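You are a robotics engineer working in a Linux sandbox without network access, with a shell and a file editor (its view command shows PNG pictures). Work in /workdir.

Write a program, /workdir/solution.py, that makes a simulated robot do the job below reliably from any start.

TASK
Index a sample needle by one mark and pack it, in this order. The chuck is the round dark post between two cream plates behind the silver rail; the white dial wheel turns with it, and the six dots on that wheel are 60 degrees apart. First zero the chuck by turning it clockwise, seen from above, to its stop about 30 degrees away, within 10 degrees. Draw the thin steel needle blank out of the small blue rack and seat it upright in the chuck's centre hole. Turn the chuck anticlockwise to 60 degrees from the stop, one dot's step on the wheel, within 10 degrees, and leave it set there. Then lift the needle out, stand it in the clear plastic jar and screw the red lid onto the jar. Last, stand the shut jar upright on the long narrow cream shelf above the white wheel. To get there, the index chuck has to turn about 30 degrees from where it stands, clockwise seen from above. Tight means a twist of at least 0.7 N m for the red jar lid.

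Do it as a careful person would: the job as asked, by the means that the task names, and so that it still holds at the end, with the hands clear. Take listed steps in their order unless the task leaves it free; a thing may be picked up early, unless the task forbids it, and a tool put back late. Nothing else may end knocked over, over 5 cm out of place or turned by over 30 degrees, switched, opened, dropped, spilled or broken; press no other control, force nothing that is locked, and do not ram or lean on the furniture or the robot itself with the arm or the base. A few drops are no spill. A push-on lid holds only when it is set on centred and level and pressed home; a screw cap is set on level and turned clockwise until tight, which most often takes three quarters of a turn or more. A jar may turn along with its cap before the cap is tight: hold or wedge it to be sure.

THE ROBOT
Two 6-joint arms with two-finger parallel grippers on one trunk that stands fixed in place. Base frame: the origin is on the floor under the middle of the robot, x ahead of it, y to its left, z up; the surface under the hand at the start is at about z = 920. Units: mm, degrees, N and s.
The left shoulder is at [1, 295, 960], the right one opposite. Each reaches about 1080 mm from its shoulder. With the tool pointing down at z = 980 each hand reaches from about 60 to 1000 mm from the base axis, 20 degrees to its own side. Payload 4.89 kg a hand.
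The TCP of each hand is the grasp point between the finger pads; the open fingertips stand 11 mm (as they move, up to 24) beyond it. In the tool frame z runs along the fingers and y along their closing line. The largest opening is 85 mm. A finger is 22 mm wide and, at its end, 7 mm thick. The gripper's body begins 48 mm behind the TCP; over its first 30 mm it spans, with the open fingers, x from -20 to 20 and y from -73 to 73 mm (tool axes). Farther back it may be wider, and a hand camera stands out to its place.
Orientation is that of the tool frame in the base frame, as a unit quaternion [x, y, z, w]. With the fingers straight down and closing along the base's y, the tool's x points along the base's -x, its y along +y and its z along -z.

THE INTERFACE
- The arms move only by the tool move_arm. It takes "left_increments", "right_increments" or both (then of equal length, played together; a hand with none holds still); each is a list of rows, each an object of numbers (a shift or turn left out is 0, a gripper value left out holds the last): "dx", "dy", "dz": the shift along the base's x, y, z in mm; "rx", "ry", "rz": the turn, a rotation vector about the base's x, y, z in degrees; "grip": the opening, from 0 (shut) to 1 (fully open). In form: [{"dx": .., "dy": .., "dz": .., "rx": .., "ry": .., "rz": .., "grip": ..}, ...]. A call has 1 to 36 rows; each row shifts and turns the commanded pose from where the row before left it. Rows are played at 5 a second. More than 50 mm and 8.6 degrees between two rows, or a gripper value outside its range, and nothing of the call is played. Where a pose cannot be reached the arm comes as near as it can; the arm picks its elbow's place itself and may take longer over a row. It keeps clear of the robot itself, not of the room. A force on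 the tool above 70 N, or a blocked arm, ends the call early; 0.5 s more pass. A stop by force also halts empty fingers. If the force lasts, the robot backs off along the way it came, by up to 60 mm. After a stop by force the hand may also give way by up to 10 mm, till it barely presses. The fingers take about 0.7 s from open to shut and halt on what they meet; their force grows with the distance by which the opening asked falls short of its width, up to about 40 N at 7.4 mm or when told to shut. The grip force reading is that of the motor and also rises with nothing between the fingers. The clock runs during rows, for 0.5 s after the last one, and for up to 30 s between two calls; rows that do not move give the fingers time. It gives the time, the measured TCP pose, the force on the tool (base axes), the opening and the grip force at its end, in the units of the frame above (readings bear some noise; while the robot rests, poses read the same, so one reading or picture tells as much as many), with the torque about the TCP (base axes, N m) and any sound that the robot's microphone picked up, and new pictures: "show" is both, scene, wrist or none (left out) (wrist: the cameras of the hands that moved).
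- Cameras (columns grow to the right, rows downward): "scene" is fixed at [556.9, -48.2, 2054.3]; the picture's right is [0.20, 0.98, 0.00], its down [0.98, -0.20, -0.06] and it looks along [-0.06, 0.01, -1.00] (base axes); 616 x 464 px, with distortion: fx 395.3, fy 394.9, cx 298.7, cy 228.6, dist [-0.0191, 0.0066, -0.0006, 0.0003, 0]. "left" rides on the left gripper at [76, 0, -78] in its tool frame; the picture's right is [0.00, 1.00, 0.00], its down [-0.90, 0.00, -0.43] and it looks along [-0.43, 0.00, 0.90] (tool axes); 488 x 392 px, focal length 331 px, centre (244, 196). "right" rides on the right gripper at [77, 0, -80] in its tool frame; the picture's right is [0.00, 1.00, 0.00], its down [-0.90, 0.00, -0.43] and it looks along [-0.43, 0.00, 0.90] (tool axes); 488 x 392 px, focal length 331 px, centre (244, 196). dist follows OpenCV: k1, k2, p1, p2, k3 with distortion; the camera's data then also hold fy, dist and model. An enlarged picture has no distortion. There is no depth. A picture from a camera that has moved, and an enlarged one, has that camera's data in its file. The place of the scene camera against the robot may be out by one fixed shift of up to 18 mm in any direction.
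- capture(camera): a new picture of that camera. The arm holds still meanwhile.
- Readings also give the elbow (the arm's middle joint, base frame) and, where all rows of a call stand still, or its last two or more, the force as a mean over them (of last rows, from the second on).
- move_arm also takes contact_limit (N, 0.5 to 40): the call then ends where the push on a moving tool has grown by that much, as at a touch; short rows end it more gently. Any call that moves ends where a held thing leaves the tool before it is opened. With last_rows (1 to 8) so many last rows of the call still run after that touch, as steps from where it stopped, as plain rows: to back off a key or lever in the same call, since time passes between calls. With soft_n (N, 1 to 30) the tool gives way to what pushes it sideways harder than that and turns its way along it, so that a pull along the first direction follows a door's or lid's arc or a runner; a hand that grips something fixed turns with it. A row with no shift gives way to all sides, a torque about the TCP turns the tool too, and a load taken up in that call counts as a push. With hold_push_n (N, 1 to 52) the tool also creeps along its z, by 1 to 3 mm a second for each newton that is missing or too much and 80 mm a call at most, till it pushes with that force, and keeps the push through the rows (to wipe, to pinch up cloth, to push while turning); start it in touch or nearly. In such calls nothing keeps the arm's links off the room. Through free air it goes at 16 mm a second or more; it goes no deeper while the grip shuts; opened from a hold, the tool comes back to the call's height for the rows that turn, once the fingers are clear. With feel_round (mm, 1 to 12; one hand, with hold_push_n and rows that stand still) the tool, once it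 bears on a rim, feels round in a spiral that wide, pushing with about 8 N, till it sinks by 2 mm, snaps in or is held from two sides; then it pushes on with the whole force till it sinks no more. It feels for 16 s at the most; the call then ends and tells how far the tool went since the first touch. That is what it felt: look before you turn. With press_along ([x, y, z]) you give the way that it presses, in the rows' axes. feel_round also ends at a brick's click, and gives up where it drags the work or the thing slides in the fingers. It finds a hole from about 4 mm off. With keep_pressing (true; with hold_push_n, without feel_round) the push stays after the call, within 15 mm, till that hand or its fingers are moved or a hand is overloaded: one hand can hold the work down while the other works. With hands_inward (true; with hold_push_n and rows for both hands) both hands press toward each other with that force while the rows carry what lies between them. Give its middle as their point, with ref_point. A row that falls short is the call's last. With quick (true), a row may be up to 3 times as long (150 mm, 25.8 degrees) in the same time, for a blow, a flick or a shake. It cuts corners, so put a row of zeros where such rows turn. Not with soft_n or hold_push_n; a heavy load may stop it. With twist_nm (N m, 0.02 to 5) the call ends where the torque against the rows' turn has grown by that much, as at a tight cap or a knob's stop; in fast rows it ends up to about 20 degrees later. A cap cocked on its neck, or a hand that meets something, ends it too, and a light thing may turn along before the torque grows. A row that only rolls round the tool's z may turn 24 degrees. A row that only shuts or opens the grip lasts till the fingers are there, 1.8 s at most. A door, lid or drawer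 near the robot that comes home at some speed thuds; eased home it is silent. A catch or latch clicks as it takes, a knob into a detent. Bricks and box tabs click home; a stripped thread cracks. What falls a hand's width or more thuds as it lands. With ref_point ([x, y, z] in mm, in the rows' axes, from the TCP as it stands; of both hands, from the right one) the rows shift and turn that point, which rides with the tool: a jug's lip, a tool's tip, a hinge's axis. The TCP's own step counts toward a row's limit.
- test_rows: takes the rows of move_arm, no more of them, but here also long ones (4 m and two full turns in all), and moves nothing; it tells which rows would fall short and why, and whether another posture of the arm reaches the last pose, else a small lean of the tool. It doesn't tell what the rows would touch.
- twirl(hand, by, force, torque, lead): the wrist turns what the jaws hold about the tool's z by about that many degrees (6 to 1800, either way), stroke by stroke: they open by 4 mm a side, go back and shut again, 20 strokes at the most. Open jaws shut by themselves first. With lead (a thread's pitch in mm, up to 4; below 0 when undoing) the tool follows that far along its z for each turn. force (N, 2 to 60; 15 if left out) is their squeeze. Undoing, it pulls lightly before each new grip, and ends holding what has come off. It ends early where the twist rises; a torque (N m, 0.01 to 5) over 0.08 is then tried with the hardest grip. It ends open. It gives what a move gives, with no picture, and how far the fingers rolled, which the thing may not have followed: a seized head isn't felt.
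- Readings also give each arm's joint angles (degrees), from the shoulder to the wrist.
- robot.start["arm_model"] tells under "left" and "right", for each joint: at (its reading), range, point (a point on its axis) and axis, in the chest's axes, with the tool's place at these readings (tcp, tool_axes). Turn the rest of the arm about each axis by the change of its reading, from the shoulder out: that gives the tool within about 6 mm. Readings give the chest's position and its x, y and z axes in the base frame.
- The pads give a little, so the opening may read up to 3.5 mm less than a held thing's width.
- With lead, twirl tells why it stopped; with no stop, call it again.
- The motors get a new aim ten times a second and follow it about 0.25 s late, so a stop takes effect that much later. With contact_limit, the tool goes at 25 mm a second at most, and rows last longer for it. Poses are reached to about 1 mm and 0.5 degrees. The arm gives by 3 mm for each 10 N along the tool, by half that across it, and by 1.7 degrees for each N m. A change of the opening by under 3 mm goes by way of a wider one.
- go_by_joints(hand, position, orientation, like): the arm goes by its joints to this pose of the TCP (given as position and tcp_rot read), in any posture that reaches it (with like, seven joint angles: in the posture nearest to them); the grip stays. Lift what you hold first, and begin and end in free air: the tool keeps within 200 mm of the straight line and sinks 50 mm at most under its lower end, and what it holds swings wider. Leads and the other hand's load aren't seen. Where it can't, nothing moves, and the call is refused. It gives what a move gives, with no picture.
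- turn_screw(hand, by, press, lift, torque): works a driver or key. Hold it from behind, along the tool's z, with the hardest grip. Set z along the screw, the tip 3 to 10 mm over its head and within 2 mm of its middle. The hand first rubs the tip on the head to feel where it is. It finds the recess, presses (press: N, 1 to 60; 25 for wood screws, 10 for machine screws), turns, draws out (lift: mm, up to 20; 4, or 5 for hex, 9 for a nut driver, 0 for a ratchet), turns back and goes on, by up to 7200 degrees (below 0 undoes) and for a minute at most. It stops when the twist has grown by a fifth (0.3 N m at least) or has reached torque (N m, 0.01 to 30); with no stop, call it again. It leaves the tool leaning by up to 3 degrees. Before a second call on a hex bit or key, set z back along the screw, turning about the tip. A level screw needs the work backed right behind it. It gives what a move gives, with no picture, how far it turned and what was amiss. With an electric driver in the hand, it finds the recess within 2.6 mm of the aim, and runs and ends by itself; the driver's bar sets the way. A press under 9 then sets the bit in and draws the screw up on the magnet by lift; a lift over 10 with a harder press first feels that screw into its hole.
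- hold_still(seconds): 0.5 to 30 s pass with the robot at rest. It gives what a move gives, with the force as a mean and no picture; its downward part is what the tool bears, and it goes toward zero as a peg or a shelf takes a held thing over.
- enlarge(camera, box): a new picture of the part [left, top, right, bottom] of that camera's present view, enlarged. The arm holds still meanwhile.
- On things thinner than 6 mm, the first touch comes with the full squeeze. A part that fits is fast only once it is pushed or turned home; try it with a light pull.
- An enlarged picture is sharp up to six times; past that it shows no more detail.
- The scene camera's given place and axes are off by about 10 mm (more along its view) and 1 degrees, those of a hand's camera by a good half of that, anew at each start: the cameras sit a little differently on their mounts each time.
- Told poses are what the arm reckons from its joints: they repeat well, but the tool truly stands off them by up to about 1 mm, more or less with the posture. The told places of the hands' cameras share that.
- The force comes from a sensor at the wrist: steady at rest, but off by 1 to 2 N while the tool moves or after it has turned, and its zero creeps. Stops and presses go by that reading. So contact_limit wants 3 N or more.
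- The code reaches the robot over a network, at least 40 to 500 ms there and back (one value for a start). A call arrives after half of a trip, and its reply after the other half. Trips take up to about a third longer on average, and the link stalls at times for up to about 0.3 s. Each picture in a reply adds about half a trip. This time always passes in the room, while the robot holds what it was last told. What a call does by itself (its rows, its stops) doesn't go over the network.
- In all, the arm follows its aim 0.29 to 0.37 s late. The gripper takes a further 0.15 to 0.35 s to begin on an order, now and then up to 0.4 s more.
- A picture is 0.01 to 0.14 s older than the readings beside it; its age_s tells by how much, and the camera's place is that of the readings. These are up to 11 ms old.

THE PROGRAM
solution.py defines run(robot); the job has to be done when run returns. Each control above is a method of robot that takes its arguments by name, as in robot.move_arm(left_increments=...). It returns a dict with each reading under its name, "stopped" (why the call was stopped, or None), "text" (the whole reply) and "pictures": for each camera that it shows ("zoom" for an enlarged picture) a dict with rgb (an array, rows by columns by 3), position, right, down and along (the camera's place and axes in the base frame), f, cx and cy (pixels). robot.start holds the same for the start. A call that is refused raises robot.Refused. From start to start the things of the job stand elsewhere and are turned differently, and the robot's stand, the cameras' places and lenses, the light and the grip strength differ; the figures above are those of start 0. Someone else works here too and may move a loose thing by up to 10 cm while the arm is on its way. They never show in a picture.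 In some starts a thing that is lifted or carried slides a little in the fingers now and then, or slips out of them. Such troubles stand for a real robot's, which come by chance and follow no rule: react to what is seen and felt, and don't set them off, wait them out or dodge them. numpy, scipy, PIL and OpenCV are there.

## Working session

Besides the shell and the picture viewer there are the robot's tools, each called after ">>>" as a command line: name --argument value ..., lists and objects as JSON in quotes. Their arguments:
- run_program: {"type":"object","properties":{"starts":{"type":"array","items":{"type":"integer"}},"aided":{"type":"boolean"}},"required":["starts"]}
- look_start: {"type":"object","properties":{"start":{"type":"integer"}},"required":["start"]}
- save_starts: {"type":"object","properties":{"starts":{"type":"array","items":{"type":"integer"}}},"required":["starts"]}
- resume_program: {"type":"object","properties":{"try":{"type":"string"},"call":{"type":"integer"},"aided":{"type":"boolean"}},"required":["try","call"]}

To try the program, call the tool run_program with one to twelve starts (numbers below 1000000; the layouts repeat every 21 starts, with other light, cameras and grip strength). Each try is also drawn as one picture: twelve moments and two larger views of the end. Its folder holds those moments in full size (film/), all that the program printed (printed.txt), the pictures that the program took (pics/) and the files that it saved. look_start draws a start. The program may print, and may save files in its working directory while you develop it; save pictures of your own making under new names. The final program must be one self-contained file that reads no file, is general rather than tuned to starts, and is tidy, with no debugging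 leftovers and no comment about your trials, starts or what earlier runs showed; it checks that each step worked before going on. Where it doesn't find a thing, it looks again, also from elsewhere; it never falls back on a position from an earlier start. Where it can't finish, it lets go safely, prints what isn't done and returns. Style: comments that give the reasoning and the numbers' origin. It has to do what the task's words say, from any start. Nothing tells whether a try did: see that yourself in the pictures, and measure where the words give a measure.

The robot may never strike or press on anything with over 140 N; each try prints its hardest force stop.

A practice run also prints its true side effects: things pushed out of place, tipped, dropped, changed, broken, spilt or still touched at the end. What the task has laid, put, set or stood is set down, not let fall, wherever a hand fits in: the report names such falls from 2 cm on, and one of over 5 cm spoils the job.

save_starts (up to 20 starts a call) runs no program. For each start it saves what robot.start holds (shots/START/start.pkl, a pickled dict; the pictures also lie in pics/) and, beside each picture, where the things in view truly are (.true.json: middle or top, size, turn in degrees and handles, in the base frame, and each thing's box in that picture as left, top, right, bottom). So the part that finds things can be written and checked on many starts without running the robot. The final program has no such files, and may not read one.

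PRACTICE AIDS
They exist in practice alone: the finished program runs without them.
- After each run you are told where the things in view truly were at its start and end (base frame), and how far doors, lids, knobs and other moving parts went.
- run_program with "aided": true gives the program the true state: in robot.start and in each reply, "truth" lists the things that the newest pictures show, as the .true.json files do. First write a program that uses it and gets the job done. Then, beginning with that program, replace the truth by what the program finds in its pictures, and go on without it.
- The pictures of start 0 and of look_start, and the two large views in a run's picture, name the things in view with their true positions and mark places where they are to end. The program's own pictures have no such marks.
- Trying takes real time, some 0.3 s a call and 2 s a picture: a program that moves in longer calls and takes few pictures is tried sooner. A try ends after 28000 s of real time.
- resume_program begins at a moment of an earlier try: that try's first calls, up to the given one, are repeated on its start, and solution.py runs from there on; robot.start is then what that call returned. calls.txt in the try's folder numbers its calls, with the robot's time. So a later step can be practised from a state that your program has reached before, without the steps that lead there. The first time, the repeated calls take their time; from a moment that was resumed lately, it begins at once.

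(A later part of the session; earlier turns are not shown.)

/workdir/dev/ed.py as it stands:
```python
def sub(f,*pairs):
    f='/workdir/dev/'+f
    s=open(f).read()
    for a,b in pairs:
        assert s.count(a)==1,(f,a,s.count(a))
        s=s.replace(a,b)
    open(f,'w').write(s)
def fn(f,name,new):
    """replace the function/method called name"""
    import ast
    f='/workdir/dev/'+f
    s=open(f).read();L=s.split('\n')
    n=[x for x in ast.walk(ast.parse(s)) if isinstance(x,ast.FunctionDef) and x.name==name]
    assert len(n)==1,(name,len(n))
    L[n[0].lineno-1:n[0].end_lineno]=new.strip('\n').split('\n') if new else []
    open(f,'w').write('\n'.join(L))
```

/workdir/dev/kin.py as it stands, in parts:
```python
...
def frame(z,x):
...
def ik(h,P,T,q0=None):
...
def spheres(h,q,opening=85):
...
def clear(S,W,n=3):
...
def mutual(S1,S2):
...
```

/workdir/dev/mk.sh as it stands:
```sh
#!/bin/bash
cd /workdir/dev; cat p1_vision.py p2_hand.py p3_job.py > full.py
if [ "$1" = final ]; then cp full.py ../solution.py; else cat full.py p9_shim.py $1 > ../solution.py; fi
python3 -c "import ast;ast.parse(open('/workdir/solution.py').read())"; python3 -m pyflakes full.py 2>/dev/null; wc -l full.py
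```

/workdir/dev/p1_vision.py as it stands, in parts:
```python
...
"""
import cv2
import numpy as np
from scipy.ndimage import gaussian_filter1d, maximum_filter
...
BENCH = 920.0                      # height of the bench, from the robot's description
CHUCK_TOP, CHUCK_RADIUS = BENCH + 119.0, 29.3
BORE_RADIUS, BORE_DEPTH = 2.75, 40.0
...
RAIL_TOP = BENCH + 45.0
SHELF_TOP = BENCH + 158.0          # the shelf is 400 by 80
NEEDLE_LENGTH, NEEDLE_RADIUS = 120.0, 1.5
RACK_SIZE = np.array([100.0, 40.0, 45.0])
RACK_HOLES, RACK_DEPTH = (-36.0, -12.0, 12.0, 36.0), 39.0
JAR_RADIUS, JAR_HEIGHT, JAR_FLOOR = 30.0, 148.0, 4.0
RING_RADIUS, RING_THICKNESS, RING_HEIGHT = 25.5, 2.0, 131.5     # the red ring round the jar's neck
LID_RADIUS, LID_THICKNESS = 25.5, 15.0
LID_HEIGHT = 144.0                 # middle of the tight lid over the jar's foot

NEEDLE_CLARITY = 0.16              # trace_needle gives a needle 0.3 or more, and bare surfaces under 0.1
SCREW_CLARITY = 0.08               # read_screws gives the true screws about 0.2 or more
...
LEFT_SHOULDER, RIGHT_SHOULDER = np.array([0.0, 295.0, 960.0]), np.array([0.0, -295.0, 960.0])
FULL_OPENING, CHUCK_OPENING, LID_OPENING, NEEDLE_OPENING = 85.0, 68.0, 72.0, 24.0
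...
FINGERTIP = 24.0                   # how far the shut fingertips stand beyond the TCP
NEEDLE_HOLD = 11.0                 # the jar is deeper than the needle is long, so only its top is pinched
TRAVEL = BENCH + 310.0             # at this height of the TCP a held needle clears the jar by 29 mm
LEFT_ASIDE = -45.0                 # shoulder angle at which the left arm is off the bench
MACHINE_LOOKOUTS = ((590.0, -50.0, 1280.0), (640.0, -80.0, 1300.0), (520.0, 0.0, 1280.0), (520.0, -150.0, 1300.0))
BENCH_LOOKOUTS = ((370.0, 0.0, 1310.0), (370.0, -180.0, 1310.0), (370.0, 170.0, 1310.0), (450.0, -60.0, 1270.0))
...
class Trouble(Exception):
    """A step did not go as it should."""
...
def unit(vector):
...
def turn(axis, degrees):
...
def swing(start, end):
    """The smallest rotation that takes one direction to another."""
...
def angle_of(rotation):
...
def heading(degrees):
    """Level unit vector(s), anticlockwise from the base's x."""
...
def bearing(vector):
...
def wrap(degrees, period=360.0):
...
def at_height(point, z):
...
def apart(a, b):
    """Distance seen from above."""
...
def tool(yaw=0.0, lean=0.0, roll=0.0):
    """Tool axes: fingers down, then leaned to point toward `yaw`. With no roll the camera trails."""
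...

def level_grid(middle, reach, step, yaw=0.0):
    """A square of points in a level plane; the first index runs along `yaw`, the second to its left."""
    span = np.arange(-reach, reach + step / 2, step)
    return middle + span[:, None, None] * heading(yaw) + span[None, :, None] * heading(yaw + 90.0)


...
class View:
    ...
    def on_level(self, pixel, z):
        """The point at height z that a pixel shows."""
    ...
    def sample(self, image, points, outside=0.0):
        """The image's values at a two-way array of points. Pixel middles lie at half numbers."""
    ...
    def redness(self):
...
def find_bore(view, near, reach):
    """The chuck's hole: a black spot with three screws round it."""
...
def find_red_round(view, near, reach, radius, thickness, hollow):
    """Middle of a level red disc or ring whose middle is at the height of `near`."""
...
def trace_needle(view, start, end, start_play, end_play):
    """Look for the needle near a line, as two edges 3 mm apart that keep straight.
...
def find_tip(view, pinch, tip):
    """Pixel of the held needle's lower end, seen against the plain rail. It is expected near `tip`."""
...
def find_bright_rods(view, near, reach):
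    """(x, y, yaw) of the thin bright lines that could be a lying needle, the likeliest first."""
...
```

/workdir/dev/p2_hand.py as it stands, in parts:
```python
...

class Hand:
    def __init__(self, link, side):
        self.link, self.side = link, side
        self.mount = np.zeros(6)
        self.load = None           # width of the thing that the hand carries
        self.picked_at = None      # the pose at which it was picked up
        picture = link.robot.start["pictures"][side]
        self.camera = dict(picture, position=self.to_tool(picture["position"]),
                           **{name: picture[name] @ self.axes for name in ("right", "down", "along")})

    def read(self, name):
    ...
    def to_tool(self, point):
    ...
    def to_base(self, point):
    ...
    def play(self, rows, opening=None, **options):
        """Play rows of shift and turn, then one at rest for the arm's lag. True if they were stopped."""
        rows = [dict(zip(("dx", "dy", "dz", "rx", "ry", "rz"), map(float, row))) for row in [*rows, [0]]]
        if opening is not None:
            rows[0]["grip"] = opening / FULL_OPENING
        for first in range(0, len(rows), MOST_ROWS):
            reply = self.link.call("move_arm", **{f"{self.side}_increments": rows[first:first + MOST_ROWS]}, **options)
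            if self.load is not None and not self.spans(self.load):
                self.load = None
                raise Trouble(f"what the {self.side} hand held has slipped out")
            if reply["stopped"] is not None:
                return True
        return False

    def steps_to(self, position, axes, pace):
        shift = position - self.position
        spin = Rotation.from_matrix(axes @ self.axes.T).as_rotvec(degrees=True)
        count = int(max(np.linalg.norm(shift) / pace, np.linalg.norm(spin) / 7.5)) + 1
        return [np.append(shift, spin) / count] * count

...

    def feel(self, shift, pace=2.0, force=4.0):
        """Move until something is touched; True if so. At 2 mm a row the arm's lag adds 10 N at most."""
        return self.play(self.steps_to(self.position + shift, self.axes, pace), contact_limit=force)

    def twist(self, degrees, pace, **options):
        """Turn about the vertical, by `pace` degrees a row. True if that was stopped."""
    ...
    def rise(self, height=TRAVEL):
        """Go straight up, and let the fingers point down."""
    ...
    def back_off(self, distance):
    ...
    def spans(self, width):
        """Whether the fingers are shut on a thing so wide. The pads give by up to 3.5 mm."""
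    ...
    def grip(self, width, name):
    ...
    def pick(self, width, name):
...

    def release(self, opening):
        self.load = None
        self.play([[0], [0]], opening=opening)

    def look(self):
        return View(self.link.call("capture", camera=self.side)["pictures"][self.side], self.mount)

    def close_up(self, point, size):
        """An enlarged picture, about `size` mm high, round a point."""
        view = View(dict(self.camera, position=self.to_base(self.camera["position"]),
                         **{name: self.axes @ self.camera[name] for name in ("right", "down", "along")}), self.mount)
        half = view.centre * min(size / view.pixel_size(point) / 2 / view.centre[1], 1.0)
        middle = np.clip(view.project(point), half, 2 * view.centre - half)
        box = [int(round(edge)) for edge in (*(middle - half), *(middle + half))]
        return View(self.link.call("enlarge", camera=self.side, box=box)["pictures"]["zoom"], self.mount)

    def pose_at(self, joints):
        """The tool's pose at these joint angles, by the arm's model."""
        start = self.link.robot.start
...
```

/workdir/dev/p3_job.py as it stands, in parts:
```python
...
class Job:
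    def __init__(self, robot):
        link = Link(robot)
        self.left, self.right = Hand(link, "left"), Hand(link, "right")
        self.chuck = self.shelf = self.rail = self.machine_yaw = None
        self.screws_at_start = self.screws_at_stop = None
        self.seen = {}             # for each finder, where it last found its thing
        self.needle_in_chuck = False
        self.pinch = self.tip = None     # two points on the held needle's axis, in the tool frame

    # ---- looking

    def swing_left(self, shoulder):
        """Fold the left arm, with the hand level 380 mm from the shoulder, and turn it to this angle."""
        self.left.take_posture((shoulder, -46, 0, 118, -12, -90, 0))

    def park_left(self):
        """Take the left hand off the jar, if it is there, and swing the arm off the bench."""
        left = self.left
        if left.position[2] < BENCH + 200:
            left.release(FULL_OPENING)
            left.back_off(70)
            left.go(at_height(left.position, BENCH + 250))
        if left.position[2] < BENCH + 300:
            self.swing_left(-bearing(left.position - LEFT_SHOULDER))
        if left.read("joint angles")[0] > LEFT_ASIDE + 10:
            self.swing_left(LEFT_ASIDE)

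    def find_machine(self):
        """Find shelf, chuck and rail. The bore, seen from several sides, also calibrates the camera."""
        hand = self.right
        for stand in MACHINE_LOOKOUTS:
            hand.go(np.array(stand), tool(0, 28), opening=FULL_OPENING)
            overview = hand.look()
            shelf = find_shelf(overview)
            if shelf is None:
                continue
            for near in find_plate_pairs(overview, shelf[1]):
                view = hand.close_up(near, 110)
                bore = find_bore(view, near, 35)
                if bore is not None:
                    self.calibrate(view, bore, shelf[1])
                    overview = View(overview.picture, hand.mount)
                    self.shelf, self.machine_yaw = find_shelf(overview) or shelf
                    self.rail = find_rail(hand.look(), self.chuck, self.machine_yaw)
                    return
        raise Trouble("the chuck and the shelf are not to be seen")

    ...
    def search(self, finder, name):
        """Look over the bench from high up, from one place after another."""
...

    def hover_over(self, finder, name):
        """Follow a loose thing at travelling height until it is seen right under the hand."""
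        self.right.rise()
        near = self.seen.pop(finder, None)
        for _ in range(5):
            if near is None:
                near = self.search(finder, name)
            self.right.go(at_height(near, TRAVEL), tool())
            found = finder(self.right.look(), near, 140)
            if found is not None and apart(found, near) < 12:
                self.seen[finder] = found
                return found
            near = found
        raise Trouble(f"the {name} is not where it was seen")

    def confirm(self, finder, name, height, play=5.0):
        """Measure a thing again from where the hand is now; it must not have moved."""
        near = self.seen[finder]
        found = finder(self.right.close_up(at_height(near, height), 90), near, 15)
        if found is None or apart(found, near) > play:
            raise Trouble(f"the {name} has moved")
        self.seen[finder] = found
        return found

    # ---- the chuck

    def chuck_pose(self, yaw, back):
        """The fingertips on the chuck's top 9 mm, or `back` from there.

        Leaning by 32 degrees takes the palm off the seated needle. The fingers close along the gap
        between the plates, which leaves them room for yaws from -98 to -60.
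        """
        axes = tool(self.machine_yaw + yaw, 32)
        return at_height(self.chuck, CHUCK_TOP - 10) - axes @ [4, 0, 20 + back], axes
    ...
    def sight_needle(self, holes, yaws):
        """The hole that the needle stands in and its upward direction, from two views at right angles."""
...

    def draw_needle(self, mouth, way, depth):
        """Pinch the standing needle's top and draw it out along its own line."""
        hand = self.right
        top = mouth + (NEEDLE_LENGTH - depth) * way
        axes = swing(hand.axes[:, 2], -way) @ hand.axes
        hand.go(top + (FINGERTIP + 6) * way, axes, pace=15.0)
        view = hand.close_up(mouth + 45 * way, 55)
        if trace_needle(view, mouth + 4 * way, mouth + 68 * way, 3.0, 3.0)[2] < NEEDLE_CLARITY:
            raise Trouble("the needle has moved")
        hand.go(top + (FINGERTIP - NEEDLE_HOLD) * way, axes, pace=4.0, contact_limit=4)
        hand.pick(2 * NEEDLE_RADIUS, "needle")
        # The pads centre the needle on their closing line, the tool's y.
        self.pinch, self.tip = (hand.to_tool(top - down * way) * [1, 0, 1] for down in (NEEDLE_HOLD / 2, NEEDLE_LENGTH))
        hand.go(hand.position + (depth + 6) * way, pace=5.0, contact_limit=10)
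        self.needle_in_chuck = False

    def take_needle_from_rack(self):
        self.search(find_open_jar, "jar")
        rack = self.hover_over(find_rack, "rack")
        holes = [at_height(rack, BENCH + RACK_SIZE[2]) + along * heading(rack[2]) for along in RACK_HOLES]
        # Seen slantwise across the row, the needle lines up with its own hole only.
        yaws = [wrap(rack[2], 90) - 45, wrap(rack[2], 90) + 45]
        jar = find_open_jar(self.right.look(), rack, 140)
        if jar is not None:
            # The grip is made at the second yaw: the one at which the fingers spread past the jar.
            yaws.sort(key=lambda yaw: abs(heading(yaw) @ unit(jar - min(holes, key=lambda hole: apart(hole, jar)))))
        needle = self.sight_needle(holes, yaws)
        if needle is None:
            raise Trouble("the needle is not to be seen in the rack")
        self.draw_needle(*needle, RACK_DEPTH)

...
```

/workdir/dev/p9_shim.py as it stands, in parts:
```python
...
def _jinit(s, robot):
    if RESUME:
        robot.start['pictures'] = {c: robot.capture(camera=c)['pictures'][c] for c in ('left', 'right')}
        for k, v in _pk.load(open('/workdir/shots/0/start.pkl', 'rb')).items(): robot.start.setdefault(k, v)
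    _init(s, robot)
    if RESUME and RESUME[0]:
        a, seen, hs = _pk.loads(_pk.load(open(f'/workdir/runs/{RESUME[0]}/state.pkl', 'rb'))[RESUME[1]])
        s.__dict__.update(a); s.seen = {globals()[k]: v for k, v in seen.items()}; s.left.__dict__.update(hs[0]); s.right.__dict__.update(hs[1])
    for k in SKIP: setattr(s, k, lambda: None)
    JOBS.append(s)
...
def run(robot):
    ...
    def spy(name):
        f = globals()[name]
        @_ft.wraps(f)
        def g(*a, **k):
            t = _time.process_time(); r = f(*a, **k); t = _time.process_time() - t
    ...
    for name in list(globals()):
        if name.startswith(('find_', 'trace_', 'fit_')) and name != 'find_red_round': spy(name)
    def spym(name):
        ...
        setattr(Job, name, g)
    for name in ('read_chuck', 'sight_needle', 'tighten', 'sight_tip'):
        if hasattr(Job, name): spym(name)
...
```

```bash
cd /workdir/dev && cp p3_job.py p3_old.py && python3 - <<'EOF'
from ed import *
# ---------------- hand
fn('p2_hand.py','steps_to','')
sub('p2_hand.py',('''        return False


    def go''','''        return False

    def go'''),
('''class Hand:
''','''def steps(shift, rotation, pace):
    """Equal rows for a shift and a turn, of at most `pace` mm and 7.5 degrees."""
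    spin = Rotation.from_matrix(rotation).as_rotvec(degrees=True)
    count = int(max(np.linalg.norm(shift) / pace, np.linalg.norm(spin) / 7.5)) + 1
    return [np.append(shift, spin) / count] * count


class Hand:
'''),
('''        self.picked_at = None      # the pose at which it was picked up
''','''        self.picked_at = None      # the pose at which it was picked up
        self.has_dropped = False
'''),
('''                self.load = None
                raise Trouble(f"what''','''                self.load, self.has_dropped = None, True
                raise Trouble(f"what'''))
fn('p2_hand.py','go','''
    def go(self, position, axes=None, pace=35.0, draw=None, **options):
        """Move straight to a pose and make sure of being there. `draw` is a slow shift that comes first."""
        axes = self.axes if axes is None else axes
        rows, start = ([], self.position) if draw is None else (steps(draw, np.eye(3), 10.0), self.position + draw)
        if self.play(rows + steps(position - start, axes @ self.axes.T, pace), **options):
            raise Trouble(f"the {self.side} hand met something on its way")
        if np.linalg.norm(position - self.position) > 5 or angle_of(axes @ self.axes.T) > 3:
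            raise Trouble(f"the {self.side} hand can't reach {position.round()}")
''')
fn('p2_hand.py','feel','''
    def feel(self, shift, pace=2.0, force=4.0):
        """Move until something is touched; True if so. At 2 mm a row the arm's lag adds 10 N at most."""
        return self.play(steps(shift, np.eye(3), pace), contact_limit=force)
''')
fn('p2_hand.py','settle','''
    def settle(self, point, target):
        """Bring a point of the tool frame plumb over a target. The joints stick within about 0.4 mm."""
        for _ in range(4):
            if apart(self.to_base(point), target) > 0.5:
                self.play([0.8 * at_height(target - self.to_base(point), 0) - 2.5 * Z])
''')
fn('p2_hand.py','release','''
    def release(self, opening):
        self.load = None
        self.play([[0], [0]], opening=opening)

    def loosen(self):
        """Let go of whatever the fingers are shut on, with little spread."""
        if self.read("grip_force") > 10 and self.read("opening") > 1:
            self.release(min(self.read("opening") + 9, FULL_OPENING))

    def put_back(self):
        """Set the load down where it was picked up."""
        position, axes = self.picked_at
        self.go(at_height(self.position, max(self.position[2], TRAVEL)))
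        self.go(at_height(position, TRAVEL), axes)
        self.feel(position - self.position, pace=4.0)
        self.loosen()
''')
sub('p1_vision.py',('LEFT_ASIDE = -45.0 ','HANDOVER = np.array([430.0, -60.0, BENCH + 250.0])     # both hands reach this, and are clear of the jar there\nLEFT_ASIDE = -45.0 '))

# ---------------- job
sub('p3_job.py',('''        self.needle_in_chuck = False
        self.pinch''','''        self.righting = False      # True while a fallen thing is in the hands the wrong way up
        self.pinch'''),
('''    # ---- looking

    def swing_left''','''    # ---- the left arm's rest

    def swing_left'''),
('''    def find_machine''','''    # ---- looking

    def find_machine'''))
fn('p3_job.py','park_left','''
    def park_left(self):
        """Take the left hand off what it holds and swing the arm off the bench."""
        left = self.left
        if left.read("grip_force") > 10:
            left.release(FULL_OPENING)
            left.back_off(70)
        if left.position[2] < HANDOVER[2] - 10:
            left.go(at_height(left.position, HANDOVER[2]))
        if left.position[2] < HANDOVER[2] + 50:
            self.swing_left(-bearing(left.position - LEFT_SHOULDER))
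        if left.read("joint angles")[0] > LEFT_ASIDE + 10:
            self.swing_left(LEFT_ASIDE)
''')
fn('p3_job.py','hover_over','''
    def hover_over(self, finder, name, aside=0 * Y):
        """Follow a loose thing at travelling height until it is seen right under the hand."""
        self.right.rise()
        near = self.seen.pop(finder, None)
        for _ in range(5):
            if near is None:
                near = self.search(finder, name)
            self.right.go(at_height(near, TRAVEL) + aside, tool())
            found = finder(self.right.look(), near, 140)
            if found is not None and apart(found, near) < 12:
                self.seen[finder] = found
                return found
            near = found
        raise Trouble(f"the {name} is not where it was seen")

    def can_find(self, finder):
        try:
            self.hover_over(finder, "thing")
        except Trouble:
            return False
        return True
''')
s=open('p3_job.py').read()
head=s[:s.index('    def draw_needle')]
head=head.replace('''    # ---- the chuck
''','''    # ---- room on the bench

    def before_rail(self, point):
        return (self.rail - at_height(point, 0)) @ heading(self.machine_yaw)

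    def gap_to_low_things(self, point):
        """How far a point is from the rack and from the cable chain in front of the rail."""
        gaps = [self.before_rail(point) - CHAIN_FRONT]
        if find_rack in self.seen:
            rack = self.seen[find_rack]
            gaps.append(np.linalg.norm(np.maximum(abs(turn(Z, -rack[2]) @ (point - rack)) - RACK_SIZE / 2, 0)[:2]))
        return min(gaps)

    def elbow_room(self, spot, yaw, opening):
        """How far the hand, coming straight down on a spot, stays from the things round it; 15 is plenty."""
        axes = tool(yaw)
        gaps = [self.gap_to_low_things(spot + side * (opening / 2 + 17) * axes[:, 1]) - 14 for side in (-1, 1)]
        if find_open_jar in self.seen:
            # Only the jar stands as high as the knuckles, the body and the camera, here five discs of radius 20.
            gaps += [apart(spot + axes @ part, self.seen[find_open_jar]) - JAR_RADIUS - 20
                     for part in (-55 * Y, 55 * Y, -40 * X, 45 * X, 85 * X)]
        return min(*gaps, 15.0)

    def make_room(self, thing):
        """Shift the open jar, if need be, so that the right hand fits round a thing and the left reaches the jar."""
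        def gaps(spot):
            return np.array([apart(spot, thing) - LID_RADIUS, self.gap_to_low_things(spot)]) - JAR_RADIUS

        def suits(spot, margin):
            # The hand stands out 50 mm beyond the lid, and neither arm can fold close enough
            # to grip the jar from the side near its own shoulder.
            room = [*gaps(spot), apart(spot, LEFT_SHOULDER), apart(spot, RIGHT_SHOULDER)]
            return np.all(room > np.array([58, 0, 460, 370]) + margin)

        def open_way(spot):
            return all(np.all(gaps(point) > np.minimum(gaps(jar) - 1, 8)) for point in np.linspace(jar, spot, 20))

        jar = self.seen[find_open_jar]
        if suits(jar, 0):
            return
        spots = [spot for spot in level_grid(jar, 250, 10).reshape(-1, 3)
                 if self.before_rail(spot) < BENCH_FRONT - 2 * JAR_RADIUS and suits(spot, 12)]
        spot = next(filter(open_way, sorted(spots, key=lambda spot: apart(spot, jar))), None)
        if spot is None:
            raise Trouble("there is no room to work on the jar")
        hand = self.right
        jar = self.hover_over(find_open_jar, "jar")
        hand.go(jar + (JAR_HEIGHT + 50) * Z, opening=FULL_OPENING)
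        jar = self.confirm(find_open_jar, "jar", BENCH + RING_HEIGHT)
        hand.go(jar + (JAR_HEIGHT - 38) * Z, pace=12.0)
        hand.pick(2 * JAR_RADIUS, "jar")
        hand.go(at_height(spot, hand.position[2] + 6), pace=10.0, draw=6 * Z)
        hand.feel(-18 * Z)
        hand.release(FULL_OPENING)
        self.seen[find_open_jar] = spot
        self.hover_over(find_open_jar, "jar")

    # ---- the chuck
''')
open('p3_job.py','w').write(head+'''    def needle_in_rack(self):
        rack = self.hover_over(find_rack, "rack")
        holes = [at_height(rack, BENCH + RACK_SIZE[2]) + along * heading(rack[2]) for along in RACK_HOLES]
        # Seen slantwise across the row, the needle lines up with its own hole only.
        # The grip is made at the second yaw, so that is the one with more room.
        yaws = sorted([wrap(rack[2], 90) - 45, wrap(rack[2], 90) + 45],
                      key=lambda yaw: min(self.knuckle_room(hole, yaw) for hole in holes))
        return self.sight_needle(holes, yaws)

    def needle_in_chuck(self):
        if apart(self.right.position, self.chuck) > 20:
            self.right.rise()
            self.right.go(at_height(self.chuck, TRAVEL), tool(self.machine_yaw))
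        return self.sight_needle([at_height(self.chuck, CHUCK_TOP)], [self.machine_yaw - 95, self.machine_yaw - 15])

    def pinch_needle(self, top, way):
        """Come down over the standing needle's top and pinch it."""
        hand = self.right
        hand.go(top + (FINGERTIP - NEEDLE_HOLD) * way, pace=4.0, contact_limit=4)
        hand.pick(2 * NEEDLE_RADIUS, "needle")
        # The pads centre the needle on their closing line, the tool's y.
        self.pinch, self.tip = (hand.to_tool(top - down * way) * [1, 0, 1] for down in (NEEDLE_HOLD / 2, NEEDLE_LENGTH))

    def draw_needle(self, mouth, way, depth, to):
        """Draw the needle out of a hole along its own line, and take it to travelling height over `to`."""
        hand = self.right
        top = mouth + (NEEDLE_LENGTH - depth) * way
        hand.go(top + (FINGERTIP + 6) * way, swing(hand.axes[:, 2], -way) @ hand.axes, pace=15.0)
        view = hand.close_up(mouth + 45 * way, 55)
        if trace_needle(view, mouth + 4 * way, mouth + 68 * way, 3.0, 3.0)[2] < NEEDLE_CLARITY:
            raise Trouble("the needle has moved")
        self.pinch_needle(top, way)
        hand.go(at_height(to, TRAVEL), draw=(depth + 20) * way)

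    def sight_tip(self):
        """The camera's place and its line of sight to the held needle's end, in the tool frame."""
        hand = self.right
        hand.rise()
        # From this height the camera sees the end in front of a spot 54 mm beyond it.
        hand.go(at_height(self.rail, TRAVEL) - 54 * heading(self.machine_yaw), tool(self.machine_yaw))
        view = hand.close_up(hand.to_base(self.tip - 15 * Z), 65)
        pixel = find_tip(view, hand.to_base(self.pinch), hand.to_base(self.tip))
        if pixel is None:
            raise Trouble("the needle is not to be seen in the hand")
        # What shows is the end's rim on the camera's side, one radius off the axis.
        sight = (view.on_level(pixel, BENCH) - view.origin) @ hand.axes
        return hand.to_tool(view.origin) - NEEDLE_RADIUS * X, sight / sight[2]

    def aim_needle(self, point):
        """The pose at which the held needle hangs plumb with its end at a point."""
        axes = tool(self.machine_yaw)
        axes = swing(axes @ (self.tip - self.pinch), -Z) @ axes
        return point - axes @ self.tip, axes

    def push_needle_in(self, offset):
        """Lower the held needle at the bore, plus an offset. True if it has come down on the bore's floor."""
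        hand = self.right
        eye, sight = self.sight_tip()
        self.tip = eye + sight * (self.tip[2] - eye[2])
        bore = at_height(self.chuck, CHUCK_TOP)
        hand.go(*self.aim_needle(bore + 20 * Z))
        # The bore leaves 1 mm all round. Measured by the same camera as the needle's end, their errors cancel.
        found = find_bore(hand.close_up(bore, 60), bore, 4)
        hand.settle(self.tip, (bore if found is None else found) + offset)
        if not hand.feel((CHUCK_TOP - BORE_DEPTH - 30 - hand.to_base(self.tip)[2]) * Z, pace=2.5):
            raise Trouble("the needle does not meet the chuck")
        sunk = CHUCK_TOP - hand.to_base(self.tip)[2]
        # If it has landed beside the bore, that touch tells where the end lies on the line of sight.
        self.tip = self.tip - sight * sunk
        return sunk > BORE_DEPTH - 14

    def seat_needle(self):
        hand = self.right
        if hand.load is None:
            self.search(find_open_jar, "jar")
            needle = self.needle_in_rack()
            if needle is not None:
                self.draw_needle(*needle, RACK_DEPTH, to=needle[0])
            elif hand.has_dropped and self.needle_in_chuck() is not None:
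                return
            else:
                self.rescue_needle()
        if not any(map(self.push_needle_in, [0 * X] * 3 + list(0.8 * heading(np.arange(0.0, 360, 60))))):
            raise Trouble("the needle does not go into the chuck")
        hand.release(NEEDLE_OPENING)
        hand.go(hand.position + 45 * Z, pace=15.0)
        if self.needle_in_chuck() is None:
            raise Trouble("the needle is not to be seen in the chuck")

    def stand_needle_in_jar(self):
        hand, rim = self.right, BENCH + JAR_HEIGHT
        if hand.load is None:
            # A needle that left the fingers inside the jar's mouth can be nowhere but in the jar.
            if find_open_jar in self.seen and apart(hand.position, self.seen[find_open_jar]) < 20:
                if not self.can_find(self.find_fallen_needle):
                    return
            needle = self.needle_in_chuck()
            if needle is not None:
                self.draw_needle(*needle, BORE_DEPTH, to=self.rail - 130 * heading(self.machine_yaw))
            else:
                self.rescue_needle()
        # The hand looks from beside the jar, where the needle doesn't hide the ring.
        jar = self.hover_over(find_open_jar, "jar", aside=-55 * Y)
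        hand.go(at_height(jar, TRAVEL - 10))
        hand.go(at_height(jar, rim + FINGERTIP + 20), pace=25.0)
        jar = self.confirm(find_open_jar, "jar", BENCH + RING_HEIGHT)
        # The shut fingers just fit the neck down to 30 mm, and then have room to open by 3 mm.
        if hand.feel(at_height(jar, rim + FINGERTIP - 29) - hand.position, pace=4.0):
            if hand.to_base(self.tip)[2] > BENCH + JAR_FLOOR + 15:
                raise Trouble("the needle does not go down into the jar")
            hand.go(hand.position + 1.5 * Z)
        hand.release(2 * NEEDLE_RADIUS + 3.0)
        hand.play([[0]] * 3)
        # Off the needle the fingers shut again, so that they can't wedge in the neck and lift the jar.
        hand.go(hand.position + 8 * Z, pace=3.0)
        hand.release(0.0)
        hand.go(at_height(jar, rim + 70), pace=8.0)

    # ---- the jar and its lid

    def take_lid(self):
        hand = self.right
        self.hover_over(find_open_jar, "jar")
        self.make_room(self.hover_over(find_lid, "lid"))
        lid = self.seen[find_lid]
        yaw = max(sorted(range(-105, 151, 15), key=abs), key=lambda yaw: self.elbow_room(lid, yaw, LID_OPENING))
        hand.go(at_height(lid, TRAVEL - 60), tool(yaw), opening=LID_OPENING)
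        hand.go(self.confirm(find_lid, "lid", BENCH) + 65 * Z)
        upside_down = hand.has_dropped and self.lid_is_hollow()
        hand.go(self.confirm(find_lid, "lid", BENCH) + LID_HOLD * Z, pace=5.0, contact_limit=8)
        hand.pick(2 * LID_RADIUS, "lid")
        if upside_down:
            self.right_lid()
        hand.rise(TRAVEL - 60)

    def hold_jar(self):
        """The left hand takes the jar by its body, while the right one watches from the other side."""
        right, left = self.right, self.left
        right.go(at_height(self.seen[find_open_jar], TRAVEL - 60) + [20, -70, 0], tool())
        jar = self.confirm(find_open_jar, "jar", BENCH + RING_HEIGHT)
        # At JAR_HOLD the hand's underside clears the rack, and 10 mm short of the jar's axis
        # its camera clears the other hand's fingers.
        axes = sideways_tool(jar)
        self.swing_left(-bearing(jar - LEFT_SHOULDER))
        left.go(jar + 240 * Z - 90 * axes[:, 2], axes, opening=FULL_OPENING)
        left.go(jar + JAR_HOLD * Z - 70 * axes[:, 2])
        jar = self.confirm(find_open_jar, "jar", BENCH + RING_HEIGHT)
        left.go(jar + JAR_HOLD * Z - 10 * axes[:, 2], pace=12.0)
        left.grip(2 * JAR_RADIUS, "jar")

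    def wind_wrist(self, angle):
        """Roll the right hand until its last joint stands at this angle; it has 175 degrees each way."""
        self.right.twist(self.right.read("joint angles")[6] - angle, 8.0)

    def find_lid_on_rim(self):
        near = self.seen[find_open_jar] + (JAR_HEIGHT + LID_THICKNESS / 2) * Z
        return find_red_round(self.right.look(), near, 35, LID_RADIUS, LID_THICKNESS, False)

    def retake_lid_from_rim(self):
        """Pick the lid up again if it has slipped out onto the jar that the left hand holds."""
        hand, jar = self.right, self.seen[find_open_jar]
        hand.go(jar + (JAR_HEIGHT + 75) * Z, opening=LID_OPENING)
        lid = self.find_lid_on_rim()
        if lid is not None:
            hand.go(at_height(lid, BENCH + JAR_HEIGHT + LID_HOLD - 2), pace=5.0, contact_limit=8)
            hand.pick(2 * LID_RADIUS, "lid")

    def set_lid_on(self):
        hand, rim = self.right, BENCH + JAR_HEIGHT
        if hand.load is None and self.left.spans(2 * JAR_RADIUS):
            self.retake_lid_from_rim()
        if hand.load is None:
            self.clear_hands()
            self.take_lid()
        if not self.left.spans(2 * JAR_RADIUS):
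            self.hold_jar()
        hand.rise(rim + 75)
        self.wind_wrist(-165)
        hand.go(at_height(self.seen[find_open_jar], rim + 75) - 58 * hand.axes[:, 0])
        jar = self.confirm(find_open_jar, "jar", BENCH + RING_HEIGHT, play=10.0)
        # The lid may have slid in the fingers. Touched down off centre it rests on the rim, at a known
        # height, and hides the red ring, so the camera can tell just where it is.
        hand.go(at_height(jar, rim + LID_HOLD + 18) + 12 * hand.axes[:, 0], pace=20.0)
        if not hand.feel(-55 * Z, pace=2.5):
            raise Trouble("the lid does not meet the jar")
        on_rim, lid = hand.position, self.find_lid_on_rim()
        if lid is None:
            raise Trouble("the lid is not to be seen on the jar's rim")
        hand.go(on_rim + at_height(jar - lid, 3), pace=5.0, draw=3 * Z)
        hand.feel(-25 * Z)
        # Centred, the lid sinks 8 mm over the neck before its thread bears.
        if hand.position[2] > on_rim[2] - 5:
            hand.play([[0]] * 3, hold_push_n=10, feel_round=4)
        if hand.position[2] > on_rim[2] - 5:
            raise Trouble("the lid does not go over the jar's neck")
        self.seen[find_shut_jar] = at_height(hand.position - (on_rim - lid), BENCH)
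        hand.loosen()

    def regrip_lid(self, wrist):
        """Take the lid on the jar by its whole height. Gives what the torque sensor read with the hand free."""
        hand = self.right
        hand.loosen()
        self.wind_wrist(wrist)
        hand.go(self.seen[find_shut_jar] + (LID_HEIGHT + 12) * Z, swing(hand.axes[:, 2], -Z) @ hand.axes, pace=5.0)
        free = hand.read("moment")[2]
        hand.grip(2 * LID_RADIUS, "lid")
        return free

    def screw_down(self):
        """Turn the lid clockwise until it seats, with a new grip whenever the wrist runs out."""
        for _ in range(3):
            self.regrip_lid(-165)
            # The first half turn is free. After it the pace is so slow that the arm's lag adds 0.2 N m.
            for degrees, pace in ((180, 6.0), (68, 2.0), (68, 2.0)):
                if self.right.twist(-degrees, pace, hold_push_n=8, twist_nm=0.35):
                    return
        raise Trouble("the lid's thread does not take")

    def tighten(self):
        """Twist the seated lid on in small steps, reading the twist that it bears after each.

        The jar can slip by some 10 degrees in the left hand before it holds, so a dip is no reason to stop.
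        """
        hand, twist = self.right, 0.0
        free = self.regrip_lid(min(hand.read("joint angles")[6], 100))
        for _ in range(25):
            hand.twist(-2.0, 2.5)
            twist = max(twist, hand.read("moment")[2] - free)
            if twist > TIGHT + 0.3:
                break
        hand.loosen()
        if twist < TIGHT + 0.05:
            raise Trouble(f"the lid took only {twist:.2f} N m")
        self.seen.pop(find_open_jar)

    def clear_hands(self):
        self.right.rise()
        self.wind_wrist(self.right.read("joint angles")[0])
        self.park_left()

    def sees_lid_over(self, spot):
        """Whether the lid shows where it would on a jar that stands upright at this place."""
        view = self.right.look()
        across = np.linspace(-22, 22, 12)[:, None, None] * unit(np.cross(Z, spot - view.origin))
        return np.mean(view.sample(view.redness(), spot + across + (LID_HEIGHT + np.c_[-4:5]) * Z) > 0.3) > 0.8

    def take_shut_jar(self):
        """The shelf is out of reach with the fingers straight down, so the hand leans by 45 degrees."""
        hand = self.right
        self.clear_hands()
        if not self.can_find(find_shut_jar):
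            self.rescue_jar()
        jar = self.seen[find_shut_jar]
        axes = tool(bearing(jar - RIGHT_SHOULDER) / 2, 45)
        hold = jar + SHELVING_HOLD * Z
        hand.go(hold - 70 * axes[:, 2] + 70 * Z, axes, opening=FULL_OPENING)
        hand.go(hold - 70 * axes[:, 2])
        if not self.sees_lid_over(jar):
            raise Trouble("the shut jar has moved")
        hand.go(hold, pace=15.0)
        hand.pick(2 * JAR_RADIUS, "shut jar")

    def leave_shelf(self):
        """Let go and draw back. True if the jar stands on the shelf."""
        hand = self.right
        hand.release(FULL_OPENING)
        hand.back_off(110)
        standing = self.sees_lid_over(self.shelf)
        hand.go(np.array(BENCH_LOOKOUTS[0]), tool())
        return standing

    def shelve_jar(self):
        hand = self.right
        if hand.load is None:
            if apart(hand.position, self.shelf) < 20 and self.leave_shelf():
                return
            self.take_shut_jar()
        over_shelf = self.shelf + (SHELVING_HOLD + 22) * Z
        hand.go(at_height(hand.position, over_shelf[2]))
        hand.go(over_shelf, tool(self.machine_yaw, 45))
        if not hand.feel(-45 * Z, pace=2.5):
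            raise Trouble("the jar does not meet the shelf")
        if not self.leave_shelf():
            raise Trouble("the jar does not stand on the shelf")

    # ---- things that have fallen

    def find_fallen_needle(self, view, near, reach):
        for rod in find_bright_rods(view, near, reach):
            # The bench's edge and the rail's have bright lines of their own, which all run along the rail.
            along_rail = abs(wrap(rod[2] - self.machine_yaw - 90, 180)) < 5
            nearest, farthest = (BENCH_FRONT - 45, CHAIN_FRONT) if along_rail else (BENCH_FRONT, 0)
            if farthest < self.before_rail(rod) < nearest:
                return rod
        return None

    def line_up_with(self, finder, name, yaw):
        """Measure a lying thing from right over its own line, where a raised end shifts it only lengthwise."""
        near = self.seen[finder]
        self.right.go(at_height(near, TRAVEL - 110), tool(yaw))
        found = finder(self.right.look(), near, 40)
        if found is None or apart(found, near) > 30:
            raise Trouble(f"the {name} has moved")
        del self.seen[finder]
        return found

    def roll_over(self, hold, yaw, degrees, width, name):
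        """Pass the right hand's load to the left, which rolls it about its own level line of approach.

        The left takes it between an upper and a lower finger at `hold`, a point in the right tool's frame,
        with the right hand at `yaw` from that line. Rolling by +90 brings up what lay to the line's left.
        """
        right, left = self.right, self.left
        line = bearing(sideways_tool(HANDOVER)[:, 2])
        self.righting = True
        right.rise(HANDOVER[2] + hold[2])
        for part in sorted({90, yaw}):      # by way of 90 degrees the wrist never runs out
            right.go(HANDOVER - tool(line + part) @ hold, tool(line + part))
        self.swing_left(-bearing(HANDOVER - LEFT_SHOULDER))
        axes = turn(heading(line), -90 * np.sign(degrees)) @ sideways_tool(HANDOVER)
        left.go(HANDOVER - 90 * axes[:, 2], axes, opening=min(width + 50, 78))
        left.go(HANDOVER - 10 * axes[:, 2], pace=15.0)
        left.release(0.0)
        right.loosen()
        right.go(HANDOVER + 160 * Z)
        left.pick(width, name)
        count = abs(degrees) // 6
        if left.play([np.append(0 * X, heading(line) * degrees / count)] * count,
                     ref_point=(HANDOVER - left.position).tolist()):
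            raise Trouble(f"the {name} met something as it was turned")

    def rescue_needle(self):
        """Pick up the fallen needle, have the left hand turn it upright, and take it by its top again."""
        hand, finder = self.right, self.find_fallen_needle

        def best_grip():
            rod = self.hover_over(finder, "needle")
            yaws = [yaw for yaw in (rod[2], rod[2] + 180, rod[2] - 180) if -110 < yaw < 160]
            grips = [(along, yaw) for along in (0, 15, -15, 30, -30, 45, -45) for yaw in yaws]
            rooms = [self.elbow_room(rod + along * heading(yaw), yaw, 14) for along, yaw in grips]
            return (*grips[np.argmax(rooms)], max(rooms))

        along, yaw, room = best_grip()
        if room < 4:
            self.make_room(self.seen[finder])
            along, yaw, _ = best_grip()
        rod = self.line_up_with(finder, "needle", yaw)
        yaw += wrap(rod[2] - yaw, 180)
        hand.go(at_height(rod, hand.position[2]) + along * heading(yaw), tool(yaw), opening=14.0)
        hand.go(at_height(hand.position, RAIL_TOP + FINGERTIP + 12))
        # The fingertips feel for what the needle lies on, and shut just clear of it.
        hand.feel(-65 * Z, pace=2.5)
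        hand.go(hand.position + 0.3 * Z)
        hand.pick(2 * NEEDLE_RADIUS, "needle")
        # The left hand takes the longer end, 20 mm short of its tip.
        side = 1 if along >= 0 else -1
        hold = np.array([along + side * (NEEDLE_LENGTH / 2 - 20), 0, FINGERTIP - NEEDLE_RADIUS])
        self.roll_over(hold, 90, side * 90, 2 * NEEDLE_RADIUS, "needle")
        # The shut fingertips find the height of its top.
        hand.go(HANDOVER + (NEEDLE_LENGTH + FINGERTIP + 5) * Z, opening=0.0)
        if not hand.feel(-50 * Z):
            raise Trouble("the needle's top is not to be felt")
        top = hand.to_base(FINGERTIP * Z)
        hand.go(hand.position + 5 * Z)
        hand.release(NEEDLE_OPENING)
        self.pinch_needle(top, Z)
        self.righting = False
        self.park_left()

    def lid_is_hollow(self):
        """Whether the lid under the hand lies upside down: then shut fingertips find no top at its height."""
        hand = self.right
        start = hand.position
        hand.release(0.0)
        hollow = not hand.feel((BENCH + LID_THICKNESS - 6 + FINGERTIP - start[2]) * Z)
        hand.go(start)
        hand.release(LID_OPENING)
        return hollow

    def right_lid(self):
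        hand = self.right
        self.roll_over((LID_HOLD - LID_THICKNESS / 2) * Z - 12 * X, 180, 180, LID_THICKNESS, "lid")
        lid = HANDOVER + 12 * hand.axes[:, 0] - LID_THICKNESS / 2 * Z
        hand.go(lid + 65 * Z, opening=LID_OPENING)
        hand.go(lid + LID_HOLD * Z, pace=5.0, contact_limit=8)
        hand.pick(2 * LID_RADIUS, "lid")
        self.righting = False
        self.park_left()

    def rescue_jar(self):
        """Pick up the fallen shut jar near its foot, and have the left hand stand it on the bench."""
        hand = self.right
        jar = self.hover_over(find_lying_jar, "shut jar")
        yaw = wrap(jar[2] - 25, 180) + 25
        jar = self.line_up_with(find_lying_jar, "shut jar", yaw)
        yaw += wrap(jar[2] - yaw, 180)
        hand.go(at_height(jar, hand.position[2]) - 40 * heading(jar[2]), tool(yaw), opening=78.0)
        # The fingertips meet what the jar lies on at about the same time as the palm meets the jar.
        hand.feel((BENCH - hand.position[2]) * Z, pace=4.0)
        hand.go(hand.position + 10 * Z)
        hand.pick(2 * JAR_RADIUS, "shut jar")
        side = 1 if hand.axes[:, 0] @ heading(jar[2]) > 0 else -1
        self.roll_over(side * 65 * X, 90, -side * 90, 2 * JAR_RADIUS, "shut jar")
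        self.left.go(at_height(self.left.position, BENCH + JAR_HOLD + 35))
        if not self.left.feel(-55 * Z):
            raise Trouble("the shut jar does not meet the bench")
        self.righting = False
        self.park_left()
        self.seen[find_shut_jar] = HANDOVER
        self.hover_over(find_shut_jar, "shut jar")

    # ---- trouble

    def persist(self, step):
        """Do a step; after a mishap, begin it anew from what is then seen and felt."""
        for _ in range(TRIES - 1):
            try:
                return step()
            except Trouble:
                if self.righting:
                    self.let_go()
                elif self.right.load is None:
                    self.right.loosen()
        return step()

    def let_go(self):
        """Set down what the hands carry and take them clear."""
        right, left = self.right, self.left
        if right.load is None:
            right.loosen()
            right.rise()
        if left.load is not None:
            left.feel(at_height(left.position, BENCH + JAR_HOLD) - left.position, pace=4.0)
        self.park_left()
        if right.load is not None:
            right.put_back()
            right.rise()
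        self.righting = False


def run(robot):
    job = Job(robot)
    plan = [("clearing the left arm", job.park_left),
            ("finding the chuck and the shelf", job.find_machine),
            ("zeroing the chuck", job.zero_chuck),
            ("seating the needle in the chuck", job.seat_needle),
            ("indexing the chuck", job.index_chuck),
            ("standing the needle in the jar", job.stand_needle_in_jar),
            ("setting the lid on the jar", job.set_lid_on),
            ("screwing the lid down", job.screw_down),
            ("tightening the lid", job.tighten),
            ("standing the jar on the shelf", job.shelve_jar)]
    for number, (_, step) in enumerate(plan):
        try:
            job.persist(step)
        except Trouble as trouble:
            print(f"Stopped: {trouble}. Not done:", "; ".join(name for name, _ in plan[number:]))
            with suppress(Trouble):
                job.let_go()
            return
''')
sub('p3_job.py',('''        yaws = sorted([wrap(rack[2], 90) - 45, wrap(rack[2], 90) + 45],
                      key=lambda yaw: min(self.knuckle_room(hole, yaw) for hole in holes))
''','''        jar = self.seen[find_open_jar]
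        to_jar = jar - min(holes, key=lambda hole: apart(hole, jar))
        yaws = sorted([wrap(rack[2], 90) - 45, wrap(rack[2], 90) + 45], key=lambda yaw: abs(heading(yaw) @ to_jar))
'''),('so that is the one with more room.','the one at which the fingers spread past the jar.'))
sub('p1_vision.py',('import cv2\n','from contextlib import suppress\n\nimport cv2\n'),
('SHELF_TOP = BENCH','CHAIN_FRONT, BENCH_FRONT = 72.0, 330.0     # the bench is free between these distances from the rail\'s middle\nSHELF_TOP = BENCH'),
('TRAVEL = BENCH','LID_HOLD, JAR_HOLD, SHELVING_HOLD = 25.0, 96.0, 110.0      # heights of the TCP over the gripped thing\'s foot\nTRAVEL = BENCH'),
('NEEDLE_CLARITY = 0.16','TIGHT = 0.7                        # the twist that the task asks for\nTRIES = 5                          # for each step\n\nNEEDLE_CLARITY = 0.16'),
('def level_grid','''def sideways_tool(point):
    """Axes of the left hand as it reaches for a point from the side: nearly level, camera on top."""
    return tool(bearing(point - LEFT_SHOULDER) - 8, 83, 180)


def level_grid'''))
sub('p9_shim.py',("{globals()[k]: v for k, v in seen.items()}","{globals().get(k) or getattr(s, k): v for k, v in seen.items()}"),
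("('read_chuck', 'sight_needle', 'tighten', 'sight_tip')","('read_chuck', 'sight_needle', 'sight_tip', 'find_lid_on_rim', 'regrip_lid', 'sees_lid_over', 'find_fallen_needle', 'lid_is_hollow')"),
("name != 'find_red_round'","name not in ('find_red_round', 'find_bright_rods')"))
EOF
cat > x1.py <<'EOF'

RESUME=('025_start2108',43)
SKIP=('find_machine','zero_chuck')
_i2=Job.__init__
def _j2(s,r):
    _i2(s,r);s.right.load=None;s.right.has_dropped=True
Job.__init__=_j2
EOF
./mk.sh x1.py; python3 - <<'EOF'
import numpy as np,full as F
from kin import *
np.set_printoptions(precision=0,suppress=True,linewidth=200)
H=F.HANDOVER;S=F.sideways_tool(H);line=F.bearing(S[:,2]);q0=(35,-20,0,120,10,-80,0)
for a in (-90,0,90):
    T=F.turn(F.heading(line),a)@S
    for b in (90,10):
        ql,e=ik('left',H-b*T[:,2],T,q0);print(a,b,ql,round(e,1))
    for yaw,hold,o in ((90,(40*np.sign(-a),0,22.5),3),(90,(65*np.sign(a),0,0),60),(180,(-12,0,17.5),51),(90,(0,0,113),3)):
        R=F.tool(line+yaw);qr,e=ik('right',H-R@hold,R,(20,0,0,80,80,90,20-line-yaw))
        print('    ',yaw,hold,qr,round(e,1),mutual(spheres('left',ql,min(o+50,78) if o!=51 else 65),spheres('right',qr,o)))
EOF
```

```text
1308 full.py
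-90 90 [ 21. -19.   0. 123.  13. -56.  90.] 0.0
-90 10 [ 29.  -6.   0. 113.  17. -64.  90.] 0.0
     90 (np.int64(40), 0, 22.5) [ 30.   7.   0.  75.  82.  90. -12.] 0.0 (8, 'finger', 'finger')
     90 (np.int64(-65), 0, 0) [ 27.  -8.   0.  94.  85.  90. -15.] 0.0 (19, 'finger', 'box')
     180 (-12, 0, 17.5) [  28.    1.    0.   82.   83.   90. -105.] 0.0 (22, 'finger', 'box')
     90 (0, 0, 113) [ 29.   4.   0.  64.  69.  90. -13.] 0.0 (41, 'finger', 'finger')
0 90 [ 29. -18.   0. 116.   1. -72.  -2.] 0.0
0 10 [ 34.  -5.   0. 108.   5. -76.  -2.] 0.0
     90 (np.int64(0), 0, 22.5) [ 29.   1.   0.  81.  83.  90. -13.] 0.0 (8, 'cam', 'finger')
     90 (np.int64(0), 0, 0) [ 29.   1.   0.  85.  86.  90. -13.] 0.0 (14, 'cam', 'finger')
     180 (-12, 0, 17.5) [  28.    1.    0.   82.   83.   90. -105.] 0.0 (7, 'finger', 'finger')
     90 (0, 0, 113) [ 29.   4.   0.  64.  69.  90. -13.] 0.0 (54, 'cam', 'finger')
90 90 [ 38. -17.   0. 121.  14. -88. -90.] 0.0
90 10 [ 39.  -5.   0. 112.  17. -88. -90.] 0.0
     90 (np.int64(-40), 0, 22.5) [ 28.  -4.   0.  87.  83.  90. -14.] 0.0 (8, 'finger', 'finger')
     90 (np.int64(65), 0, 0) [ 31.  10.   0.  75.  85.  90. -12.] 0.0 (24, 'box', 'finger')
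     180 (-12, 0, 17.5) [  28.    1.    0.   82.   83.   90. -105.] 0.0 (22, 'finger', 'box')
     90 (0, 0, 113) [ 29.   4.   0.  64.  69.  90. -13.] 0.0 (41, 'finger', 'finger')
```

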